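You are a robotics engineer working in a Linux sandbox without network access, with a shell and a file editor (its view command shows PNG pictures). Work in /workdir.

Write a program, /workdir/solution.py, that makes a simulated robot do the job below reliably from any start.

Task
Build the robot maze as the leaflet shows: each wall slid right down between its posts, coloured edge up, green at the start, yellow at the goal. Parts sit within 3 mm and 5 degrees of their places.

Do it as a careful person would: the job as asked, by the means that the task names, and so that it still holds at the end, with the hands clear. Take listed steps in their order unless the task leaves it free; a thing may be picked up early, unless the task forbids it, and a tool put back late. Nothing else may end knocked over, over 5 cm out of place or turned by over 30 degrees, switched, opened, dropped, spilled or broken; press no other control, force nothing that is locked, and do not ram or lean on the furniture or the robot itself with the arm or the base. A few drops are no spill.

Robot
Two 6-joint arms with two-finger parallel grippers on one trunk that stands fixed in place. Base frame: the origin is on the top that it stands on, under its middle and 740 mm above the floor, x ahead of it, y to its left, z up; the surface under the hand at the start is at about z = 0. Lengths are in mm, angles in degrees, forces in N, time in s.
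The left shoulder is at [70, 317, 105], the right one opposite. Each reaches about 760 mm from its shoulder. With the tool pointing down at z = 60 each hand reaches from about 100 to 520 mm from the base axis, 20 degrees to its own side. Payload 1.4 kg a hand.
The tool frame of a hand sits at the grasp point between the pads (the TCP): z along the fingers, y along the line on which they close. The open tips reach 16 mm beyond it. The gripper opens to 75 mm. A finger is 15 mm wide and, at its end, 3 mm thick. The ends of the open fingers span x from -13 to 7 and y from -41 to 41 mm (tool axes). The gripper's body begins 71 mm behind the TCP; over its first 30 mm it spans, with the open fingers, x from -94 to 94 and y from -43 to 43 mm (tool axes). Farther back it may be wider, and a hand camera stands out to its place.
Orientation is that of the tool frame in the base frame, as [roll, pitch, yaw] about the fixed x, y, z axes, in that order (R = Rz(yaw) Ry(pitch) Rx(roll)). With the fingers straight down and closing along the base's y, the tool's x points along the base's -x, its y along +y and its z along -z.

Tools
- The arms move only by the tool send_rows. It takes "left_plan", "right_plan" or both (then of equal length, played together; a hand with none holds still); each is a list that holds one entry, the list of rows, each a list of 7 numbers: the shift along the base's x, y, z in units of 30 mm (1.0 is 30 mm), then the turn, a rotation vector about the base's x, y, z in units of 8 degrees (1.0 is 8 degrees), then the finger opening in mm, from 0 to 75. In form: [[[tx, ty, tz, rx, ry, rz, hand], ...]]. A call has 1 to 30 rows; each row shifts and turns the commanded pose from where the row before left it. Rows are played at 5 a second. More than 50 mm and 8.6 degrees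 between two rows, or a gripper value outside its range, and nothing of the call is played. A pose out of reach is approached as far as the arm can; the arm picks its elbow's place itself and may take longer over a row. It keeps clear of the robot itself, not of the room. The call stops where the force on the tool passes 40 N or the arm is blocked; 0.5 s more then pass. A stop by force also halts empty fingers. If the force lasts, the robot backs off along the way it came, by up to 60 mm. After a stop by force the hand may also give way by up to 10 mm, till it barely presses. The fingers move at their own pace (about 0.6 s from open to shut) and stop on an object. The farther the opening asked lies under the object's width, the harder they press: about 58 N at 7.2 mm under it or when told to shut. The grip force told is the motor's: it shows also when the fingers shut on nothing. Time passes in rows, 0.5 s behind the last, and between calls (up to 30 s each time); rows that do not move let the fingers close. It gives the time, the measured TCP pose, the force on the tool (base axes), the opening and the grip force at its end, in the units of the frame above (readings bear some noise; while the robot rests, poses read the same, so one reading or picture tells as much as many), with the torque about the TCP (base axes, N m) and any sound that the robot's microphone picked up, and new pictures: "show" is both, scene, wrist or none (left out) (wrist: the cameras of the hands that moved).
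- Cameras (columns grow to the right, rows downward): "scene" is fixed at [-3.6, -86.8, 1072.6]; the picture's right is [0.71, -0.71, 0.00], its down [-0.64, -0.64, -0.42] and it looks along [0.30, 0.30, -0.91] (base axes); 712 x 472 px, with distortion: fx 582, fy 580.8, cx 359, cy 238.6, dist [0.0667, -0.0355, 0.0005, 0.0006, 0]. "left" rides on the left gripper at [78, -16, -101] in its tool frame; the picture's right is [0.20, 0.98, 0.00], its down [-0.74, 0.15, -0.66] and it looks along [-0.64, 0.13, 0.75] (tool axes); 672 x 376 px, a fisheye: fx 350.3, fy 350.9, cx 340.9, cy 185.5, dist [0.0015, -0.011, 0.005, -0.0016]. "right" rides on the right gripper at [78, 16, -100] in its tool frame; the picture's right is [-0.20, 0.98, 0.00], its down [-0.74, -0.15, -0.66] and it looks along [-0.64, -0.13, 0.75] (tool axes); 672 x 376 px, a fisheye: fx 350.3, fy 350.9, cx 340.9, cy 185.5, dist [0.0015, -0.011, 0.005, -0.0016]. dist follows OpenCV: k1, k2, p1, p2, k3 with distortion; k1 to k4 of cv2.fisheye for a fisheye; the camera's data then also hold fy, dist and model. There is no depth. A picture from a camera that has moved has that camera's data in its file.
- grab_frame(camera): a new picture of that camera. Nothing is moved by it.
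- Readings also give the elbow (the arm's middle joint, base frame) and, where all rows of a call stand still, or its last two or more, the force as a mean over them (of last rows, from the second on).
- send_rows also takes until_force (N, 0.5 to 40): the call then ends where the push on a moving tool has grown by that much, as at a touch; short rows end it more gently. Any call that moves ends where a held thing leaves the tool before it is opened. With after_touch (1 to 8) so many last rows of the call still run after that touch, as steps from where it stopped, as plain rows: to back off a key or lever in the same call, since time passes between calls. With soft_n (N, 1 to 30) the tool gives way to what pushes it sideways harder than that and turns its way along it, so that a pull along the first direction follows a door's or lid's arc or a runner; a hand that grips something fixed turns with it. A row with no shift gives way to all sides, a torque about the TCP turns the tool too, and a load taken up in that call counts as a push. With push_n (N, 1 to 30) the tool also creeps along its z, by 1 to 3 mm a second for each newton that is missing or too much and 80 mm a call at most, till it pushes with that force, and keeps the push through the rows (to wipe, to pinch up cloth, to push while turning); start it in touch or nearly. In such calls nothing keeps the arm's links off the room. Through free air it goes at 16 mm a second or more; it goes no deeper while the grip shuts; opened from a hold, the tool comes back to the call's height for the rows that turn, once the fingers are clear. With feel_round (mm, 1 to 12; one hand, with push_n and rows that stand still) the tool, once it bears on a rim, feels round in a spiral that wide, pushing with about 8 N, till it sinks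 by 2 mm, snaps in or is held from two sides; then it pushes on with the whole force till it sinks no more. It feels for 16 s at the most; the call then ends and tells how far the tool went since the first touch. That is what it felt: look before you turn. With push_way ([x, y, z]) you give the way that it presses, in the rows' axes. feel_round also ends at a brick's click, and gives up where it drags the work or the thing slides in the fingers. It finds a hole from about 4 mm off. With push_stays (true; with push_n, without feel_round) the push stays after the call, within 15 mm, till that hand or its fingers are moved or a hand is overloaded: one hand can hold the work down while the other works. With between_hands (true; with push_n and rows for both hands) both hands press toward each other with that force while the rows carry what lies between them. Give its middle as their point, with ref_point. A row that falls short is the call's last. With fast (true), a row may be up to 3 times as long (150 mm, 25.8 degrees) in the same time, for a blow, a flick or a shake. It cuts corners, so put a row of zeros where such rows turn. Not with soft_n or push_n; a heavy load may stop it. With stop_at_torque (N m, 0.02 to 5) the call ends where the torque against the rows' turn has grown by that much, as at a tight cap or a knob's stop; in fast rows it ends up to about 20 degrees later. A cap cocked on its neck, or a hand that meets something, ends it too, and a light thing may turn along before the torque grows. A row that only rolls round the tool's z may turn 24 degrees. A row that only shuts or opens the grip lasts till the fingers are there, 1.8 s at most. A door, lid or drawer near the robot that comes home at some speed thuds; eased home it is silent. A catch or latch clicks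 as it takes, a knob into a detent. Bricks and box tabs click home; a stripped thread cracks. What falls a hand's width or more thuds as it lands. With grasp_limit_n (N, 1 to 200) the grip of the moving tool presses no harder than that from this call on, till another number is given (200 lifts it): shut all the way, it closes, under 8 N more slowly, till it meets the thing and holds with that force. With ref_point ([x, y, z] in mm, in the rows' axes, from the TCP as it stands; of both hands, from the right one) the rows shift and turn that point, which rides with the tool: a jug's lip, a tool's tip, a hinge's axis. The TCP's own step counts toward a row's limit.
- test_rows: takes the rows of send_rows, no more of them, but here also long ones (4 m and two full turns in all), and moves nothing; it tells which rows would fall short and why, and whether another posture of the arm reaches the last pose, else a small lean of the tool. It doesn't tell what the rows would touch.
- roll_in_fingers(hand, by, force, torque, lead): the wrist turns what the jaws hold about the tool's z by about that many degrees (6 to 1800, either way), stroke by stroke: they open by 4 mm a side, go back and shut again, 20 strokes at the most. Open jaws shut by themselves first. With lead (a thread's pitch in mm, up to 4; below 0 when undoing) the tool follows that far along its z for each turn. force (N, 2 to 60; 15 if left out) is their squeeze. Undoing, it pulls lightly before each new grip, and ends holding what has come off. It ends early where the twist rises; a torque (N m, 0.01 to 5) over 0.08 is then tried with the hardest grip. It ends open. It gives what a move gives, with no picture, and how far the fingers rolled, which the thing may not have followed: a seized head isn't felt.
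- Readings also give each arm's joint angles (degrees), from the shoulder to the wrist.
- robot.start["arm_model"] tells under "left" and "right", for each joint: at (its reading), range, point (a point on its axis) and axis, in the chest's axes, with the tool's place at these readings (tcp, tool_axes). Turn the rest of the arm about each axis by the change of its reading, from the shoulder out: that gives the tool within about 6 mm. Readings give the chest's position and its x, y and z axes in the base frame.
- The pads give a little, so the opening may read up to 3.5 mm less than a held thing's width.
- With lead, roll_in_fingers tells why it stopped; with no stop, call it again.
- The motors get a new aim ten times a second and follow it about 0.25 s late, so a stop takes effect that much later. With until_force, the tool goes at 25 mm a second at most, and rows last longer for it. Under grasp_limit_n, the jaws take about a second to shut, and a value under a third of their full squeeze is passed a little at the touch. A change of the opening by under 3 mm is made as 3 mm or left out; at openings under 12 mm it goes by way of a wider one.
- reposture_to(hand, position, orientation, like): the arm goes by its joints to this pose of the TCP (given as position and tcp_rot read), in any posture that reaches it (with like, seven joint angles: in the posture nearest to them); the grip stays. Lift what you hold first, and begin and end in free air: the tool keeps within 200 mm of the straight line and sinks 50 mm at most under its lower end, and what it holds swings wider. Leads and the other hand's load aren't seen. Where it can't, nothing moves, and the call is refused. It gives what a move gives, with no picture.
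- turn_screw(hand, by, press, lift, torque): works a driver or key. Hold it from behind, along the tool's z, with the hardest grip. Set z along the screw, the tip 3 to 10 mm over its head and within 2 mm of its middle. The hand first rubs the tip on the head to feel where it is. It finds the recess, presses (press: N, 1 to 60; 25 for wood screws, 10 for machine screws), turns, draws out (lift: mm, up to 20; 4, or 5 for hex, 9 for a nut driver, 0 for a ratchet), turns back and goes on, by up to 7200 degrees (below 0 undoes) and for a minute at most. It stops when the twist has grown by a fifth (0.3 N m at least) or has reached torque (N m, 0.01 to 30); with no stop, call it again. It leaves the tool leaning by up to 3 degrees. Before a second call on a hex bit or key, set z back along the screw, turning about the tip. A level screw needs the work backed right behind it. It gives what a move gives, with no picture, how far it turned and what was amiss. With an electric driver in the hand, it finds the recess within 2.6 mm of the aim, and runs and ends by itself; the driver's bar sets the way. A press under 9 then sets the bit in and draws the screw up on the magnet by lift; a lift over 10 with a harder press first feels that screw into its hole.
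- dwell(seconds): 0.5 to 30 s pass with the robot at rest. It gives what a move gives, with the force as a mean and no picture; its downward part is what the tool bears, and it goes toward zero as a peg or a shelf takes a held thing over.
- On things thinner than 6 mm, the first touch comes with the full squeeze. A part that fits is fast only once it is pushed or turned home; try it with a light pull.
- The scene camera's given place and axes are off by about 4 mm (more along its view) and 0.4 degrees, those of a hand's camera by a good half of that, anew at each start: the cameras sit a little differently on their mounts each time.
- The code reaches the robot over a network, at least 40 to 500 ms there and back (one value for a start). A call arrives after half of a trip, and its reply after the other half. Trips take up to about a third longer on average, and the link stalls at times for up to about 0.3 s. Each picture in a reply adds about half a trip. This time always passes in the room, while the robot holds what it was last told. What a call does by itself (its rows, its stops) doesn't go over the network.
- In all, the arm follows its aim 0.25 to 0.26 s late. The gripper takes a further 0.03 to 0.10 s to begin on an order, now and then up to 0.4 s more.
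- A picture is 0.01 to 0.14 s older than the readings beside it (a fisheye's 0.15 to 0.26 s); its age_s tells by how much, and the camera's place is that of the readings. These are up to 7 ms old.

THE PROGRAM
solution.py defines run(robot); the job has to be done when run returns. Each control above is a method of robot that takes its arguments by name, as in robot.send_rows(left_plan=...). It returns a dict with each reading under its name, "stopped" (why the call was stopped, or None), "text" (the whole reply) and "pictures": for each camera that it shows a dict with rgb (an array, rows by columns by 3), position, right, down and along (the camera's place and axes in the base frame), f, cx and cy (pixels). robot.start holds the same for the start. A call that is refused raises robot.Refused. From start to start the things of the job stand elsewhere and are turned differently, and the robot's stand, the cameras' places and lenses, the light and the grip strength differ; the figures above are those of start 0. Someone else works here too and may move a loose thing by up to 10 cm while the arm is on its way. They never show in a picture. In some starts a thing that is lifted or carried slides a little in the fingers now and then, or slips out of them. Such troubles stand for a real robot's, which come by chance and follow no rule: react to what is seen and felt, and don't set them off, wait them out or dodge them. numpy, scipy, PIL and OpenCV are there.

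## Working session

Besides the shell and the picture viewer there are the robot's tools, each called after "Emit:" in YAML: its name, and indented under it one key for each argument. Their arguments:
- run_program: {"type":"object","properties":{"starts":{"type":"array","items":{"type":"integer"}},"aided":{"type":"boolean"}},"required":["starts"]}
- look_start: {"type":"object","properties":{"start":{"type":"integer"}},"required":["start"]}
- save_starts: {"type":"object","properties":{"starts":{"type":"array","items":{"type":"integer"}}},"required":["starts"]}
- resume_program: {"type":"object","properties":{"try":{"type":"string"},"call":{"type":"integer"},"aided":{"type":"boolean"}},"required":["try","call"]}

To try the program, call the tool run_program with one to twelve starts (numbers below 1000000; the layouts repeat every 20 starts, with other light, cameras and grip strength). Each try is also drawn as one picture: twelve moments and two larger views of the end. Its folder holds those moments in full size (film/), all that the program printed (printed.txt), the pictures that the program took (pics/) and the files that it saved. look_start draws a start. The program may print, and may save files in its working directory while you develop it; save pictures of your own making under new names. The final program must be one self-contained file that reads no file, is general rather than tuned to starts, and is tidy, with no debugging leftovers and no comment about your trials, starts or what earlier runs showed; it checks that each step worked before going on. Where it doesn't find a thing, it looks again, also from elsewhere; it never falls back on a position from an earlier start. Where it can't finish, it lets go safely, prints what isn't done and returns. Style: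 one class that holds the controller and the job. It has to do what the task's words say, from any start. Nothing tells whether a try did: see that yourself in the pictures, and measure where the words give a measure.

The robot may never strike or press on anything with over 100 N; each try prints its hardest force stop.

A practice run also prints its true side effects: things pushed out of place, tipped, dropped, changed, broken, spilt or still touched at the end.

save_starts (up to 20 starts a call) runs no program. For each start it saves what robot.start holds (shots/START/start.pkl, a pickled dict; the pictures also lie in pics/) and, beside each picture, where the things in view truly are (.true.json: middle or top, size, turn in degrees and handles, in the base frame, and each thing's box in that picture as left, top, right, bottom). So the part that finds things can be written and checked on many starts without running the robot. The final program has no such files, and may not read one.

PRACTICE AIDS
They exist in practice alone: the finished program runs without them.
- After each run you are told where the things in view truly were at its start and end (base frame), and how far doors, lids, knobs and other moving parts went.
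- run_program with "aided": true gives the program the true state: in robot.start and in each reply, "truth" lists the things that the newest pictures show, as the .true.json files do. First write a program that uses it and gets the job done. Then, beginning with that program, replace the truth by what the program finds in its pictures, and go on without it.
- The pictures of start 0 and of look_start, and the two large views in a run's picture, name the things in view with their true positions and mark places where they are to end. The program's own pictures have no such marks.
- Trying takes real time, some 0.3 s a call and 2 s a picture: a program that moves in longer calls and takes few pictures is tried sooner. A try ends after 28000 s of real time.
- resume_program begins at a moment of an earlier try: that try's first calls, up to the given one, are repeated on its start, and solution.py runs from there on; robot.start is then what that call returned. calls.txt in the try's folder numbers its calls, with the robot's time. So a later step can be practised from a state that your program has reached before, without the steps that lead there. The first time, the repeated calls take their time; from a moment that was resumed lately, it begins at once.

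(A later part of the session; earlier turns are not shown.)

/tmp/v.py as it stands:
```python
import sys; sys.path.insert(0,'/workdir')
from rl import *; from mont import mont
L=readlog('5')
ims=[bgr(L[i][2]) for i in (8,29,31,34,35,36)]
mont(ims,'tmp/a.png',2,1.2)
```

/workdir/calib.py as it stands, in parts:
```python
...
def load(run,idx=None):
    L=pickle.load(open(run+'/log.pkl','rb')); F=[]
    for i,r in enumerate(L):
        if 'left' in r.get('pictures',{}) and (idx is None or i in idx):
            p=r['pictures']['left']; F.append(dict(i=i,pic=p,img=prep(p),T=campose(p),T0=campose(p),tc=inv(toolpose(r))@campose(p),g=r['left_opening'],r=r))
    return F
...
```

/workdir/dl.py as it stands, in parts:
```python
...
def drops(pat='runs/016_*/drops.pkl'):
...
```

```bash
cd /workdir && for f in hunt.py exp1.py exp2.py devtail.py mk.sh env.sh dl.py t_pol.py; do echo "=== $f"; cat $f; done
```

```text
=== hunt.py
from main import *
import main as M
from dl import drops
from rl import readlog, decode
import types, time, sys
np.set_printoptions(suppress=True,precision=1,linewidth=200)

MAT = racks_body()

class H(MazeBuilder):
    def evidence(self, view, colour):
        """For every other pixel: how much it speaks for an unknown wall's light part and for its coloured edge,
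        and how far off the known things are."""
        known = joined([self.backdrop(view), placed(inv(view.pose) @ self.board, MAT), view.gripper])
        image = view.image[::2, ::2]
        pixels = 2.0 * np.moveaxis(np.indices(image.shape[:2])[::-1], 0, -1).reshape(-1, 2)
        solid, depth = (a.reshape(image.shape[:2]) for a in cast(known.corners, rays(view.picture, pixels)))
        expected = np.r_[known.colours, LIGHT][solid]
        dark = np.median(image[expected == DARK]) if (expected == DARK).sum() > 200 else .2
        light = (image.max(-1) < 1.3 * image.min(-1)) & (image.min(-1) > 1.4 * dark)
        layers = []
        for kind, shows, worth in ((LIGHT, light, 1), (colour, self.mask(view, colour)[::2, ::2], 3)):
            known_here = cv2.dilate((expected == kind).astype(np.uint8), np.ones((3, 3)))
            layers.append(worth * np.where(shows, 1 - .9 * known_here, -1))
        return np.dstack(layers + [np.minimum(depth, 1e4)]).astype(np.float32)

    def agreement(self, view, evidence, poses, points, normals):
        """How well walls at these poses account for the evidence, in mm² of their surface."""
        poses = (inv(view.pose) @ poses).astype(np.float32)
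        turned = poses[:, :3, :3].transpose(0, 2, 1)
        at = points @ turned + poses[:, None, :3, 3]
        far = norm(at, axis=-1)
        pixels = project(view.picture, at).astype(np.float32) / 2
        light, colour, depth = np.moveaxis(cv2.remap(evidence, pixels, None, cv2.INTER_LINEAR), -1, 0)
        facing = np.maximum(0, -((normals @ turned) * at).sum(-1) / far) * (far < depth + 3)
        size = (np.median(far) / far)**2
        return (np.where(points[:, 2] > 9.6, colour, light) * facing * size).mean(1)

    def search(self, colour, views, near=None):
        rng = np.random.default_rng(0)
        evidence = [self.evidence(view, colour) for view in views]
        first = views[0]
        odds = np.maximum(evidence[0][..., :2] - .3, 0).sum(-1)
        pixels = 2.0 * np.argwhere(odds > 0)[:, ::-1]
        if not len(pixels): return None, 0
        N = 4000
        way = rays(first.picture, pixels[rng.choice(len(pixels), N, p=odds[odds > 0] / odds.sum())]) @ first.pose[:3, :3].T
        height = rng.uniform(4, 35, N)
        middles = first.pose[:3, 3] + way * ((height - first.pose[2, 3]) / np.minimum(way[:, 2], -.05))[:, None]
        turns = Rotation.from_euler("xz", np.c_[rng.choice([0, 70, 90, 110], N), rng.uniform(0, 360, N)], degrees=True)
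        poses = np.tile(np.eye(4), (N, 1, 1))
        poses[:, :3, :3], poses[:, :3, 3] = turns.as_matrix(), middles
        half = np.array([38.3, 4, 16])
        corners = wall_body(colour).corners.reshape(-1, 3)
        for stage, spread in enumerate(np.geomspace(7, .7, STAGES)):
            count = 150 if stage == 0 else 400
            axis = rng.choice(3, count, p=(1 / half) / (1 / half).sum())
            normals = np.eye(3)[axis] * rng.choice([-1, 1], (count, 1))
            points = half * np.where(normals, normals, rng.uniform(-1, 1, (count, 3)))
            score = sum(self.agreement(v, e, poses, points.astype(np.float32), normals.astype(np.float32)) for v, e in zip(views, evidence)) / len(views)
            lowest = (poses[:, 2, :3] @ corners.T + poses[:, 2, 3:]).min(1)
            score -= .03 * np.abs(lowest - np.clip(lowest, 0, 20 if len(views) == 1 else 46))
            score -= (np.abs((inv(self.board) @ poses)[:, :2, 3] - [-40, 0]) > [230, 380]).any(1)
            if near is not None: score -= norm(poses[:, :3, 3] - near, axis=1) > 45
            keep, tops = [], []
            left = np.argsort(-score)
            while len(keep) < max(1, 24 - 2 * stage) and len(left):
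                alike = np.abs((poses[left, :3] - poses[left[0], :3]) * [30, 10, 20, 1]).max((1, 2)) < 2.5 * spread
                mean = poses[left[alike][:1 + stage]].mean(0)
                mean[:3, :3] = Rotation.from_matrix(mean[:3, :3]).as_matrix()
                keep.append(mean); tops.append(score[left[0]])
                left = left[~alike]
            poses = np.repeat(keep, 600 // len(keep), 0)
            steps = np.tile(np.eye(4), (len(poses), 1, 1))
            noise = rng.normal(size=(len(poses), 6)) * spread * rng.uniform(.2, 1, (len(poses), 1))
            steps[:, :3, :3], steps[:, :3, 3] = Rotation.from_rotvec(noise[:, 3:] * [4, 2, 2], degrees=True).as_matrix(), noise[:, :3]
            poses = poses @ steps
        return keep[0], tops[0]
STAGES=26
def builder(d, extra):
    s = H(types.SimpleNamespace(start=decode(S0), Refused=Exception))
    s.board = d['board']; s.loose = [wall_at(*w) for w in d['loose']] + extra; s.built = dict(enumerate(wall_at(*w) for w in d['built']))
    views = []
    for v in d['views']:
        v = SimpleNamespace(**v); v.image = v.image.astype(np.float32); v.layers = hue_and_light(v.image); v.gripper = Body(*v.grip); views.append(v)
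    return s, views
S0 = readlog('runs/016_start3')[0][2]
def err(d, pose):
    t = d['truth']; bx = 280 if 'start3' in d['run'] else 330
    p = frame(bx, 280, 12) @ inv(d['board']) @ pose
    return np.r_[p[:3, 3] - t['centre'], (heading(p[:3, 0]) - t['yaw'] + 90) % 180 - 90, np.degrees(np.arccos(p[2, 2])) - t['tilt']]
if __name__ == '__main__':
    import pickle
    D = drops(); res = {}; run = None
    for k, d in enumerate(D):
        if d['run'] != run: extra = []; run = d['run']
        if k == 6: continue
        # drop the walls that were put on the loose list although they lie
        s, views = builder(d, extra); t = time.time()
        s.loose = [w for w in s.loose if any(w is e for e in extra) or all(apart(w, e) > 30 for e in extra)]
        p0, s0 = s.search(d['colour'], views[:1])
        p1, s1 = s.search(d['colour'], views[1:], views[0].pose[:3, 3] * 0 + d['truth']['centre'])
        print(k, d['truth']['tilt'], 'scene', err(d, p0), round(s0, 3), 'hand', err(d, p1), round(s1, 3), round(time.time() - t, 1), flush=True)
        extra.append(wall_at(d['colour'], p1)); res[k] = p1
    pickle.dump(res, open('tmp/res.pkl', 'wb'))
=== exp1.py

# ---- experiment: lay a wall flat, take it by its edges, topple it in the fingers
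def _say(s, tag):
    r = s.reply; print(tag, r['left_position'], r['left_tcp_rot'], r['left_joint angles'], r['left_force'], r['left_opening'])
def _truth(s):
    s.reply = {**s.reply, **s.robot.grab_frame(camera='scene')}
    T = [t for t in s.reply.get('truth', []) if 'wall' in str(t)]
    return T
def _exp(s):
    s.seek_board(); s.update_loose(s.view('scene')); s.calibrate()
    place = s.planned(0)
    s.pick(s.approach(s.choose(place)))
    spot = s.board @ frame(-45, -45, 16, rz=90)
    spot = s.facing(spot, inv(s.held.pose))
    lean = spot @ frame(y=16, z=-12) @ frame(rx=30) @ frame(z=16)
    down = s.as_read(lean @ inv(s.held.pose))
    s.settle(lifted(down, 40)); s.slide(down, 6); _say(s, 'laid')
    s.play([s.aim] * 3, 24); s.held = None
    s.slide(s.aim @ frame(z=-45), 6, 'wrist')
    s.settle(s.as_read(spot @ frame(x=-15, z=65) @ DOWN), 46)
    view = s.view('left'); s.locate(view)
    best = None
    for dy in (-12, -4, 4, 12):
        fit = s.align(view, wall_body(YELLOW), inv(view.pose) @ spot @ frame(y=dy, z=-12) @ frame(rx=90), (15, 2, 15, 1, 10, 1), s.backdrop(view), (10, 6, 3, 2), 30, spacing=3.0)
        print('fit', fit.share, fit.count, _o(view.pose @ fit.pose, spot))
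        if best is None or fit.share > best.share: best = fit
    wall = view.pose @ best.pose
    print([t for t in s.reply.get('truth', []) if 'yellow' in str(t)])
    on = frame(rx=-90) @ frame(z=12) @ DOWN
    for _ in range(2):
        s.settle(s.as_read(wall @ on @ frame(z=-20)) if _ == 0 else nudged(s.aim, offset(wall @ on @ frame(z=-20), s.hand())), 44)
        view = s.view('left'); s.locate(view)
        fit = s.align(view, wall_body(YELLOW), inv(view.pose) @ wall, (4, 2, 4, 1, 4, 1), s.backdrop(view), (6, 3, 2), 10, spacing=3.0)
        wall = view.pose @ fit.pose; print('fit', fit.share, _o(s.hand(), wall @ on))
    down = s.as_read(wall @ on)
    s.slide(lifted(down, 3), 5); _say(s, 'down'); print(_o(s.read_tool(), down))
    for _ in range(3):
        short = s.read_tool()[2, 3] - down[2, 3]
        if short < 1: break
        s.rise(-short); _say(s, 'down'); print(_o(s.read_tool(), down))
    s.play([s.aim] * 4, 0, 'wrist'); _say(s, 'shut')
    s.rise(70, 'wrist'); _say(s, 'up')
    side = np.sign((inv(s.hand()) @ wall)[1, 2])
    radial = frame(*s.pivots[1][:2], rz=-55)
    mid = radial @ frame(300, 0, 130, rz=-90 * side) @ DOWN
    goal = radial @ frame(480, 0, 325, ry=-118) @ frame(rz=-90 * side) @ DOWN
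    print('side', side, 'coloured edge up', goal[2, 1] * side, s.inverse(mid), s.inverse(goal))
    s.play(s.route(mid)); _say(s, 'mid')
    arc = s.reachable(s.line(mid, goal))
    s.play(arc + arc[-1:] * 2, show='both'); _say(s, 'tipped')
    for k in range(3):
        s.play([s.aim] * 4, 37, 'wrist'); _say(s, 'open')
        s.play([s.aim] * 4, 0, 'wrist'); _say(s, 'shut')
        if s.reply['left_opening'] < 9: break
    s.play(arc[::-1] + [mid], show='wrist'); _say(s, 'back')
    down = s.as_read(spot @ DOWN)
    s.settle(lifted(down, 30)); s.settle(nudged(s.aim, offset(lifted(down, 26), s.aim)))
    s.slide(lifted(down, 0), 4, 'wrist'); _say(s, 'down')
    s.play([s.aim] * 4, 12, 'wrist'); s.play([s.aim] * 2, 22); s.rise(50, 'wrist'); _say(s, 'clear')
    s.park(); print([t for t in _truth(s) if 'yellow' in str(t)])
MazeBuilder.run = _exp
=== exp2.py

# ---- experiment: let walls fall during the carry and record views of them
def _drop_in_carry(s, rng):
    inner = s.robot.send_rows
    def once(left_plan, **kw):
        rows = left_plan[0]; r = rng.integers(0, max(1, len(rows) - 3))
        for row in rows[r:]: row[6] = 13.0
        del s.robot.send_rows
        print('FAULT drop from row', r, 'of', len(rows))
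        return inner(left_plan=[rows], **kw)
    s.robot.send_rows = once
def _exp(s):
    rng = np.random.default_rng(int(abs(s.robot.start['left_force'][0] * 10) + s.robot.start['pictures']['scene']['rgb'].sum() % 9973))
    s.seek_board(); s.update_loose(s.view('scene')); s.calibrate()
    drops = sorted(rng.choice(10, 5, replace=False)); out = []; known = []
    for index in range(drops[-1] + 1):
        place = s.planned(index)
        try:
            if index not in drops:
                if any(norm(k[:2] - place.pose[:2, 3]) < 75 for k in known): continue
                s.fill(index, False); continue
            wall = s.choose(place)
            s.pick(s.approach(wall))
            s.reply = {**s.reply, **s.robot.grab_frame(camera='scene')}
            slot = s.facing(place.pose, inv(s.held.pose))
            _drop_in_carry(s, rng)
            s.settle(s.as_read(lifted(slot, POST_HEIGHT + 18) @ inv(s.held.pose)))
            s.held = None; s.grip = 22.0; s.rise(45)
            s.park(); views = [s.view('scene')]
            T = [t for t in s.reply['truth'] if NAME[place.colour] + '-topped' in t['name']]
            others = [w.pose[:3, 3] for w in [*s.loose, *s.built.values()] if w.colour == place.colour] + known
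            t = max(T, key=lambda t: min([norm(np.array(t['centre'])[:2] - o[:2]) for o in others] + [999]) + 30 * (t.get('tilt', 0) > 10) * all(norm(t['centre'] - k) > 8 for k in known))
            c = np.array(t['centre']); known.append(c); print('TRUTH', index, t)
            for turn in (-35, 35):
                way = heading(c - s.pivots[1]) + turn
                s.settle(s.as_read(frame(*c[:2], 120, rz=way) @ frame(x=-45) @ DOWN), 60)
                v = s.view('left'); v.located = s.locate(v); views.append(v)
            out.append(dict(index=index, colour=place.colour, truth=t, board=s.board, loose=[(w.colour, w.pose) for w in s.loose], built=[(w.colour, w.pose) for w in s.built.values()],
                            views=[{k: x for k, x in vars(v).items() if k != 'gripper' and k != 'layers'} | dict(grip=tuple(v.gripper)) for v in views]))
            _pk.dump(out, open('drops.pkl', 'wb'))
        except s.mishaps as e:
            print('mishap', e); s.withdraw()
            if s.held: s.put_back()
MazeBuilder.run = _exp
=== devtail.py


# ---- development wrapper
import pickle as _pk, time as _tm
np.set_printoptions(suppress=True, linewidth=200)
_big = np.ones(30_000_000, np.uint8); del _big
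class _Proxy:
    def __init__(self, robot):
        self._r = robot; self.start = robot.start; self.Refused = robot.Refused
        self._f = open('log.pkl', 'wb'); self._n = 0
        self._save('start', {}, robot.start)
    def _save(self, name, kw, r):
        r = dict(r)
        r['pictures'] = {c: {**p, 'rgb': cv2.imencode('.png', p['rgb'])[1].tobytes()} for c, p in (r.get('pictures') or {}).items()}
        _pk.dump((name, kw, r), self._f); self._f.flush()
    def __getattr__(self, name):
        def call(**kw):
            r = getattr(self._r, name)(**kw)
            if name != 'test_rows':
                self._n += 1
            self._save(name, kw, r)
            if r.get('pictures') or r.get('stopped'):
                print(f'   [call {self._n} {name} t={r.get("time")}]')
            return r
        return call

_last = []
def _wrap(name, after):
    fn = getattr(MazeBuilder, name)
    def g(self, *a, **k):
        if name != 'align': n = len(_last)
        out = fn(self, *a, **k)
        after(self, out, *a, **k)
        return out
    setattr(MazeBuilder, name, g)
_I = np.eye(4)
def _o(p, q=_I, n=2): return np.round(offset(p, q), n)
def _al(s, fit, *a, **k): _last.append(fit); del _last[:-30]
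def _fit(pose): return min(_last, key=lambda f: np.abs(f.pose - pose).sum())
_wrap('align', _al)
def _held(s, out, view):
    if out is None: return print('  held None', [round(f.share, 2) for f in _last[-11:]])
    f = _fit(inv(s.mount) @ out); print('  held', _o(out, DOWN), round(f.share, 2), f.count, getattr(f, 'whole', None))
_wrap('check_held', _held)
def _gauge(s, out, slot):
    m = out[2]; print('  gauge', np.round(np.r_[m.mean(0), out[1], np.degrees((m[0, 2] - m[1, 2]) / 84), np.degrees((m[1, 1] - m[0, 1]) / 84)], 2), s.reply['left_force'])
_wrap('gauge', _gauge)
_wrap('refit', lambda s, out, view, wall: print('  refit', _o(wall.pose, n=1), round(_last[-1].share, 2), _last[-1].count))
_wrap('locate', lambda s, out, view: None if out and len(s.sightings) > 3 else print('  located', out, round(_last[-1].share, 2), _last[-1].count, _o(view.pose @ inv(s.mount), view.read)))
def _bp(s, out, view, place):
    print('  in place', view.camera, 'None ' + str(round(_last[-1].share, 2)) if out is None else f'{_o(out.pose, place.pose)} {_fit(inv(view.pose) @ out.pose).share:.2f}')
_wrap('between_posts', _bp)
_wrap('find_board', lambda s, out, view: print('  board', None if out is None else _o(out, n=1), [round(f.share, 2) for f in _last[-2:]]))
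def _ul(s, out, view):
    if view.camera == 'scene': print('  walls', [(NAME[w.colour][0], *[round(float(v)) for v in _o(w.pose)[[0, 1, 5]]]) for w in out])
_wrap('update_loose', _ul)
_wrap('approach', lambda s, out, wall: print('  pick', NAME[out.colour], _o(out.pose, n=1), 'moved', round(apart(out, wall), 1), 'room', round(s.room_beside(out))))
_wrap('pick', lambda s, out, wall: print('  grip', s.reply['left_opening'], s.reply['left_gripper_force']))
_build = MazeBuilder.build
def _b(s, index, **k):
    print('wall', index, 't', s.reply.get('time'), k); return _build(s, index, **k)
MazeBuilder.build = _b
_run = run
def run(robot):
    t = _tm.time(); c = _tm.process_time()
    _run(_Proxy(robot))
    print(' '*2600)
    print('real', round(_tm.time() - t), 'cpu', round(_tm.process_time() - c))
=== mk.sh
cat /workdir/main.py /workdir/devtail.py > /workdir/solution.py
=== env.sh
export MALLOC_TRIM_THRESHOLD_=1000000000 MALLOC_MMAP_THRESHOLD_=1000000000 OMP_NUM_THREADS=1 OPENBLAS_NUM_THREADS=1
=== dl.py
import pickle,glob,numpy as np,cv2,types
def drops(pat='runs/016_*/drops.pkl'):
    out=[]
    for f in sorted(glob.glob(pat),key=lambda f:int(f.split('start')[1].split('/')[0])):
        for i,d in enumerate(pickle.load(open(f,'rb'))):
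            d['run']=f.split('/')[1]; d['n']=i
            for v in d['views']: v['image']=v['image'].astype(np.float16)
            up=lambda c:c+(c>=3)
            d['colour']=up(d['colour']); d['loose']=[(up(c),p) for c,p in d['loose']]; d['built']=[(up(c),p) for c,p in d['built']]
            for v in d['views']: v['grip']=(v['grip'][0],up(v['grip'][1]))
            out.append(d)
    return out
=== t_pol.py
from hunt import *
import pickle
D=drops(); R=pickle.load(open('tmp/res.pkl','rb')); run=None
for k,d in enumerate(D):
    if d['run']!=run: extra=[]; run=d['run']
    if k not in R: continue
    s,views=builder(d,extra)
    s.loose=[w for w in s.loose if any(w is e for e in extra) or all(apart(w,e)>30 for e in extra)]
    p=R[k]; out=f"{k} {d['truth']['tilt']} {err(d,p)}"
    for v in views[1:]:
        others=joined([s.backdrop(v),placed(inv(v.pose)@s.board,MAT)])
        f=s.align(v,wall_body(d['colour']),inv(v.pose)@p,(3,3,3,8,5,5),others,(8,5,3,2),spacing=3.0)
        out+=f" | {err(d,v.pose@f.pose)} {f.share:.2f} {f.count}"
    st=[round(apart(w,wall_at(0,p))) for v in views for w in s.spot_walls(v) if apart(w,wall_at(0,p))<25 and w.colour==d['colour']]
    print(out,'standing',[int(any(apart(w,wall_at(0,p))<25 and w.colour==d['colour'] for w in s.spot_walls(v))) for v in views],flush=True)
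    extra.append(wall_at(d['colour'],v.pose@f.pose))
```

```bash
cd /workdir && sed -n 895,980p main.py; sh mk.sh; ls runs | tail -30; cat summ.py; cat rl.py; cat v.py; cat replay.py
```

```text
        self.release(down)

    def withdraw(self):
        """Lifts the hand clear after a mishap; it keeps a wall that it still holds."""
        if self.held and self.holding():
            self.held.sure = False
        else:
            self.held = None
            self.play([self.aim] * 2, np.clip(self.reply["left_opening"] + 6, 20, 75))
        self.rise(np.clip(self.TRAVEL - self.aim[2, 3], 0, 70))

    def planned(self, index):
        _, colour, x, y, turn = LEAFLET[index]
        return wall_at(colour, self.board @ frame(x, y, WALL_HEIGHT / 2, rz=turn))

    def fill(self, index, look_first):
        """One go at a place of the leaflet; it counts as built once its wall is seen to sit there."""
        place = self.planned(index)
        wall = self.inspect(place, self.look_at(place, 75)) if look_first and not self.held else None
        if not sits_at(place, wall):
            if not (self.held or wall):
                wall = self.choose(place)
                if wall is None:
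                    print(f"Wall {index + 1}: no standing {NAME[place.colour]} wall was found.")
                    return
                wall = self.approach(wall)
            if not self.held:
                self.pick(wall)
            self.insert(place)
            if not sits_at(place, self.inspect(place, self.view("left"))):
                raise RuntimeError("the wall does not show right down in its place")
        self.built[index] = place

    def build(self, index, look_first=False):
        """Fills a place of the leaflet, with a fresh look at things after each mishap."""
        for attempt in range(6):
            try:
                if attempt:
                    self.withdraw()
                    if attempt > 2 or not self.held:
                        self.take_stock()
                return self.fill(index, look_first or attempt > 0)
            except self.mishaps as mishap:
                print(f"Wall {index + 1}: {mishap}.")
        self.withdraw()
        if self.held:
            self.put_back()

    def stand_clear(self):
        """Ends with the hand empty and away from the maze."""
        for _ in range(3):
            try:
                self.withdraw()
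                if self.held:
                    self.put_back()
                if self.board is not None:
                    self.park()
                return
            except self.mishaps as mishap:
                print(f"Standing clear: {mishap}.")

    def run(self):
        try:
            self.seek_board()
            self.update_loose(self.view("scene"))
            self.calibrate()
            for index in range(len(LEAFLET)):
                self.build(index)
            view = self.take_stock()
            for index in range(len(LEAFLET)):
                if index not in self.built or not self.top_shows(view, self.built[index]):
                    self.built.pop(index, None)
                    self.build(index, look_first=True)
        except self.mishaps as mishap:
            print(f"Stopped: {mishap}.")
        self.stand_clear()
        missing = [f"the {NAME[colour]} wall at ({x}, {y}) of step {step}"
                   for index, (step, colour, x, y, _) in enumerate(LEAFLET) if index not in self.built]
        print("Not done: " + "; ".join(missing) + "." if missing else "The maze is built.")


def run(robot):
    MazeBuilder(robot).run()
010_start4
011_start1
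011_start13
011_start4
011_start7
012_start13
012_start4
013_start4
014_start37
014_start38
014_start39
014_start40
014_start41
014_start42
014_start43
014_start44
014_start45
014_start46
014_start47
014_start48
015_start1
015_start2
016_start0
016_start10
016_start3
016_start5
016_start6
016_start7
016_start8
016_start9
import sys,re,glob,numpy as np
for d in sorted(glob.glob(f'runs/{int(sys.argv[1]):03d}_*'),key=lambda d:int(d.split('start')[1])):
    T=open(d+'/printed.txt').read().split('\n'); prev=None; ev=[]; call=0; wall=-1; g=0
    for l in T:
        m=re.match(r'\s*\[call (\d+)',l)
        if m: call=int(m[1])
        if l.startswith('wall '): wall=l.split()[1]
        if l.startswith('  pick'): prev=None
        if l.startswith('  gauge'): g+=1
        if l.startswith('  held') and 'None' not in l:
            v=np.array(re.search(r'\[(.*?)\]',l)[1].split(),float)
            if prev is not None and (abs(v-prev)[[0,2,4]]>[2,2.2,2]).any(): ev.append(f'w{wall} c{call} slide {np.round((v-prev)[[0,2,4]],1)}')
            if 'False' in l: ev.append(f'w{wall} c{call} nofar')
            prev=v
        if l.startswith(('Wall ','Stopped','Standing')) or 'look_first' in l or 'held None' in l or 'located False' in l or 'TROUBLE' in l or 'Not done' in l or 'Traceback' in l: ev.append(f'w{wall} c{call} '+l[:140])
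    print(d,'gauges',g,[l for l in T if l.startswith(('built','The maze'))]); 
    for e in ev[:int(sys.argv[2]) if len(sys.argv)>2 else 12]: print('    ',e)
import pickle, cv2, numpy as np, glob
def readlog(run):
    if not run.startswith('runs'): run=glob.glob(f'runs/{int(run):03d}_*')[0]
    out=[]
    with open(run+'/log.pkl','rb') as f:
        while True:
            try: n,kw,r=pickle.load(f)
            except EOFError: break
            out.append((n,kw,r))
    return out
def decode(r):
    r=dict(r); r['pictures']={c:{**p,'rgb':cv2.imdecode(np.frombuffer(p['rgb'],np.uint8),1)} for c,p in r['pictures'].items()}
    return r
def bgr(r,c='left'): return decode(r)['pictures'][c]['rgb'][...,::-1].copy()
import sys; from rl import *; from mont import mont
run=sys.argv[1]; L=readlog(run)
crop=eval(sys.argv[3]) if len(sys.argv)>3 else None
sc=float(sys.argv[4]) if len(sys.argv)>4 else 1
cols=int(sys.argv[5]) if len(sys.argv)>5 else 2
L=[l for l in L if l[0]!='test_rows']
ims=[]
for t in sys.argv[2].split(','):
    i=int(t); r=L[i][2]
    for c in r['pictures']:
        im=bgr(r,c)
        if crop: im=im[crop[1]:crop[3],crop[0]:crop[2]].copy()
        im=cv2.resize(im,None,fx=sc,fy=sc,interpolation=cv2.INTER_CUBIC)
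        cv2.putText(im,t,(3,14),0,.5,(0,255,255),1); ims.append(im)
mont(ims,'tmp/a.png',cols,1)
import sys; from rl import *; from mont import mont
import main as M; from main import *
np.set_printoptions(suppress=True,linewidth=200,precision=2)
class End(BaseException): pass
class Replay:
    class Refused(Exception): pass
    def __init__(s,run,stop=10**9):
        s.L=[l for l in readlog(run) if l[0]!='test_rows']; s.i=0; s.start=decode(s.L[0][2]); s.stop=stop
    def __getattr__(s,name):
        def call(**kw):
            s.i+=1
            if s.i>=len(s.L) or s.i>s.stop or s.L[s.i][0]!=name: raise End()
            return decode(s.L[s.i][2])
        return call
def draw(v,fit,crop=None,s=2):
    im=(np.clip(v.image,0,1)**.8*255).astype(np.uint8)[...,::-1].copy()
    crop=crop or (0,0,im.shape[1],im.shape[0])
    im=cv2.resize(im[crop[1]:crop[3],crop[0]:crop[2]],None,fx=s,fy=s,interpolation=cv2.INTER_CUBIC)
    if fit.line is not None:
      for p,g in zip(fit.line.pixels,fit.good):
        q=((p-crop[:2]+.5)*s-.5)
        cv2.circle(im,tuple(np.round(q).astype(int)),1,(255,255,0) if g else (255,0,255),-1)
    return im
if __name__=='__main__':
    want=[int(t) for t in sys.argv[2].split(',')]; kind=sys.argv[3]
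    crop=eval(sys.argv[4]) if len(sys.argv)>4 else None; sc=float(sys.argv[5]) if len(sys.argv)>5 else 2
    r=Replay(sys.argv[1],max(want)); b=MazeBuilder(r); ims=[]
    def note(k,v,f):
        if r.i in want and k==kind:
            ims.append(draw(v,f,crop,sc)); print('NOTE',r.i,k,f.share,f.count,file=sys.stderr)
    b.note=note
    try: b.run()
    except End: pass
    mont(ims,'tmp/a.png',int(sys.argv[6]) if len(sys.argv)>6 else 1,1)
```

View /workdir/start0/pics/000_scene.png

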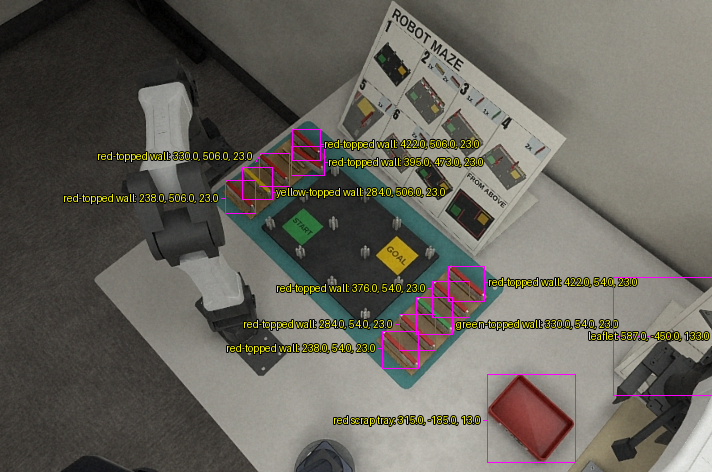

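```bash
cd /workdir && source env.sh && python - <<'E'
import json,glob
f=sorted(glob.glob('shots/0/**/*scene*.true.json',recursive=True)); print(f)
for t in json.load(open(f[0])):
    if 'wall' not in t['name']: print(t)
from dl import drops
for k,d in enumerate(drops()):
    t=d['truth']; bx=280 if 'start3' in d['run'] else 330
    print(k,d['run'],d['index'],[round(t['centre'][0]-bx),round(t['centre'][1]-280),t['centre'][2]],t['yaw'],t['tilt'])
E
tail -c 1500 runs/015_start1/printed.txt | tr -s ' '; ls runs/015_start1
```

```text
['shots/0/pics/000_scene.true.json']
 
real 49 cpu 5
calls.txt
film
film.png
log.pkl
pics
printed.txt
solution.pyTraceback (most recent call last):
  File "<stdin>", line 4, in <module>
TypeError: string indices must be integers, not 'str'
```

```bash
cd /workdir && source env.sh && python - <<'E'
import json,glob
f=sorted(glob.glob('shots/0/**/*scene*.true.json',recursive=True)); print(f)
J=json.load(open(f[0])); print(J.keys())
for k,v in J.items():
    if isinstance(v,list):
        for t in v:
            if 'wall' not in t['name']: print(t)
    else: print(k,v)
from dl import drops
for k,d in enumerate(drops()):
    t=d['truth']; bx=280 if 'start3' in d['run'] else 330
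    print(k,d['run'],d['index'],[round(t['centre'][0]-bx),round(t['centre'][1]-280),t['centre'][2]],t['yaw'],t['tilt'])
E
cat runs/015_start1/printed.txt | tr -s ' ' | tail -25 | cut -c1-200
```

```text
['shots/0/pics/000_scene.true.json']
dict_keys(['time_s', 'things'])
time_s 0.0
{'name': 'red scrap tray', 'centre': [315.0, -185.0, 13.0], 'size': [120.0, 90.0, 26.0], 'yaw': -90.0, 'tilt': 0, 'foot_top_z': [0.0, 26.0], 'box': [487, 374, 575, 462]}
{'name': 'new servo', 'centre': [275.0, -470.0, 24.0], 'size': [46.0, 16.0, 44.0], 'yaw': -82.0, 'tilt': 0, 'foot_top_z': [2.0, 46.0]}
{'name': 'leaflet', 'centre': [587.0, -450.0, 133.0], 'size': [420.0, 193.0, 265.0], 'yaw': -90.0, 'tilt': 0, 'foot_top_z': [0.0, 265.0], 'box': [613, 277, 724, 395]}
{'name': 'burnt servo', 'centre': [405.0, -565.0, 24.0], 'size': [46.0, 16.0, 44.0], 'yaw': -102.0, 'tilt': 0, 'foot_top_z': [2.0, 46.0]}
{'name': 'scanner head', 'centre': [284.0, -565.0, 19.0], 'size': [48.0, 29.0, 34.0], 'yaw': -75.0, 'tilt': 0, 'foot_top_z': [2.0, 36.0]}
0 016_start0 0 [68, -55, 16.0] 96.0 90
1 016_start0 2 [136, 84, 6.0] -103.0 90
2 016_start3 0 [50, -5, 28.0] 138.0 0
3 016_start3 4 [-53, 49, 16.0] -75.0 90
4 016_start3 6 [66, -224, 16.0] -90.0 109
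5 016_start3 8 [-67, -1, 20.0] 109.0 73
6 016_start5 3 [45, 135, 28.0] -180.0 0
7 016_start5 4 [-34, 35, 28.0] -59.0 0
8 016_start5 7 [-44, -207, 31.0] -70.0 0
9 016_start5 8 [-130, 199, 8.0] -104.0 99
10 016_start5 9 [-74, -215, 16.0] -90.0 111
11 016_start6 0 [-63, 188, 18.0] -130.0 84
12 016_start6 3 [19, 194, 16.0] -91.0 109
13 016_start6 4 [19, -200, 16.0] -92.0 108
14 016_start6 8 [-66, -191, 16.0] -77.0 73
15 016_start6 9 [-137, -87, 6.0] -86.0 84
16 016_start7 1 [93, 208, 31.0] -104.0 0
17 016_start7 2 [44, 82, 16.0] -37.0 90
18 016_start7 3 [0, 228, 23.0] -90.0 0
19 016_start7 8 [-92, -227, 23.0] -90.0 0
20 016_start7 9 [-61, -166, 9.0] 0.0 80
21 016_start8 0 [23, 77, 28.0] -175.0 0
22 016_start8 1 [93, -225, 23.0] -90.0 0
23 016_start8 4 [-33, 122, 16.0] -33.0 90
24 016_start8 7 [-72, -207, 16.0] -90.0 71
25 016_start8 9 [-69, -104, 16.0] -78.0 90
26 016_start9 2 [92, 215, 23.0] -90.0 0
27 016_start9 3 [59, 164, 11.0] 180.0 110
28 016_start9 5 [-20, 222, 16.0] -90.0 71
29 016_start9 6 [47, -64, 16.0] -15.0 90
30 016_start9 7 [23, -82, 21.0] -12.0 107
31 016_start10 2 [65, 203, 16.0] -90.0 70
32 016_start10 4 [0, -225, 23.0] -91.0 0
33 016_start10 6 [46, -225, 23.0] -90.0 0
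34 016_start10 7 [-27, -199, 16.0] -91.0 109
35 016_start10 8 [-129, -28, 6.0] -93.0 90
shut [290.9, 228.6, 26.9] [-179.9, 1.6, 88.7] [25.7, 0.7, 0.0, 126.5, 52.1, 88.5, -65.6] [-0.3, 1.1, 5.2] 30.8
 [call 23 send_rows t=68.6]
up [288.4, 229.8, 84.4] [-179.2, 1.2, 88.6] [25.7, -2.9, 0.0, 116.5, 66.6, 88.5, -65.7] [-0.1, 0.8, -3.2] 30.8
side -1.0 coloured edge up 0.8829475928589269 [43.01640764 5.46656502 97.71319348 76.81660214 89.99594934 78.01609807] [ 44.21512234 9.77178349 131.49529016 -79.69731647 80.48159952 95.11758325]
mid [242.5, 73.5, 123.8] [-179.9, -0.7, -145.1] [42.2, 5.5, 0.0, 99.3, 75.3, 89.3, 77.1] [2.7, -0.1, -0.2] 30.8
 [call 25 send_rows t=77.9]
tipped [343.6, -71.6, 319.1] [-62.7, 0.4, -145.4] [43.5, 9.4, 0.0, 132.8, -80.0, 79.3, 95.1] [-1.9, 4.4, 0.6] 30.8
 [call 26 send_rows t=80.2]
open [344.0, -73.2, 317.0] [-62.8, 0.3, -145.4] [43.7, 9.9, 0.0, 132.7, -80.4, 79.4, 95.1] [-2.9, 3.4, 0.2] 36.9
 [call 27 send_rows t=82.2]
shut [344.0, -73.2, 317.3] [-62.8, 0.3, -145.5] [43.7, 9.9, 0.0, 132.7, -80.4, 79.4, 95.2] [-2.5, 2.3, 1.3] 2.7
 [call 28 send_rows t=86.5]
back [239.3, 75.8, 126.2] [-179.3, -0.7, -144.9] [42.3, 4.0, 0.0, 100.3, 75.2, 89.1, 77.4] [-1.7, 3.7, -1.0] 2.7
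 [call 29 send_rows t=93.3]
 [call 30 send_rows t=96.4]
 [call 31 send_rows t=98.8]
down [283.3, 230.7, 27.3] [180.0, 2.4, 89.2] [25.5, -1.3, 0.0, 128.3, 52.0, 87.8, -65.3] [-0.9, -0.7, 2.0] 2.7
 [call 32 send_rows t=100.9]
 [call 34 send_rows t=104.5]
clear [281.7, 232.9, 68.8] [-179.1, 1.5, 89.0] [25.5, -3.8, 0.0, 120.9, 63.0, 88.2, -65.5] [0.2, 0.9, -2.3] 21.7
 [call 35 send_rows t=111.1]
 [call 36 grab_frame t=None]
[{'name': 'yellow-topped wall', 'centre': [284.0, 235.0, 28.0], 'size': [84.0, 8.0, 32.0], 'yaw': 90.0, 'tilt': 0, 'foot_top_z': [12.0, 44.0]}]
 
real 49 cpu 5
```

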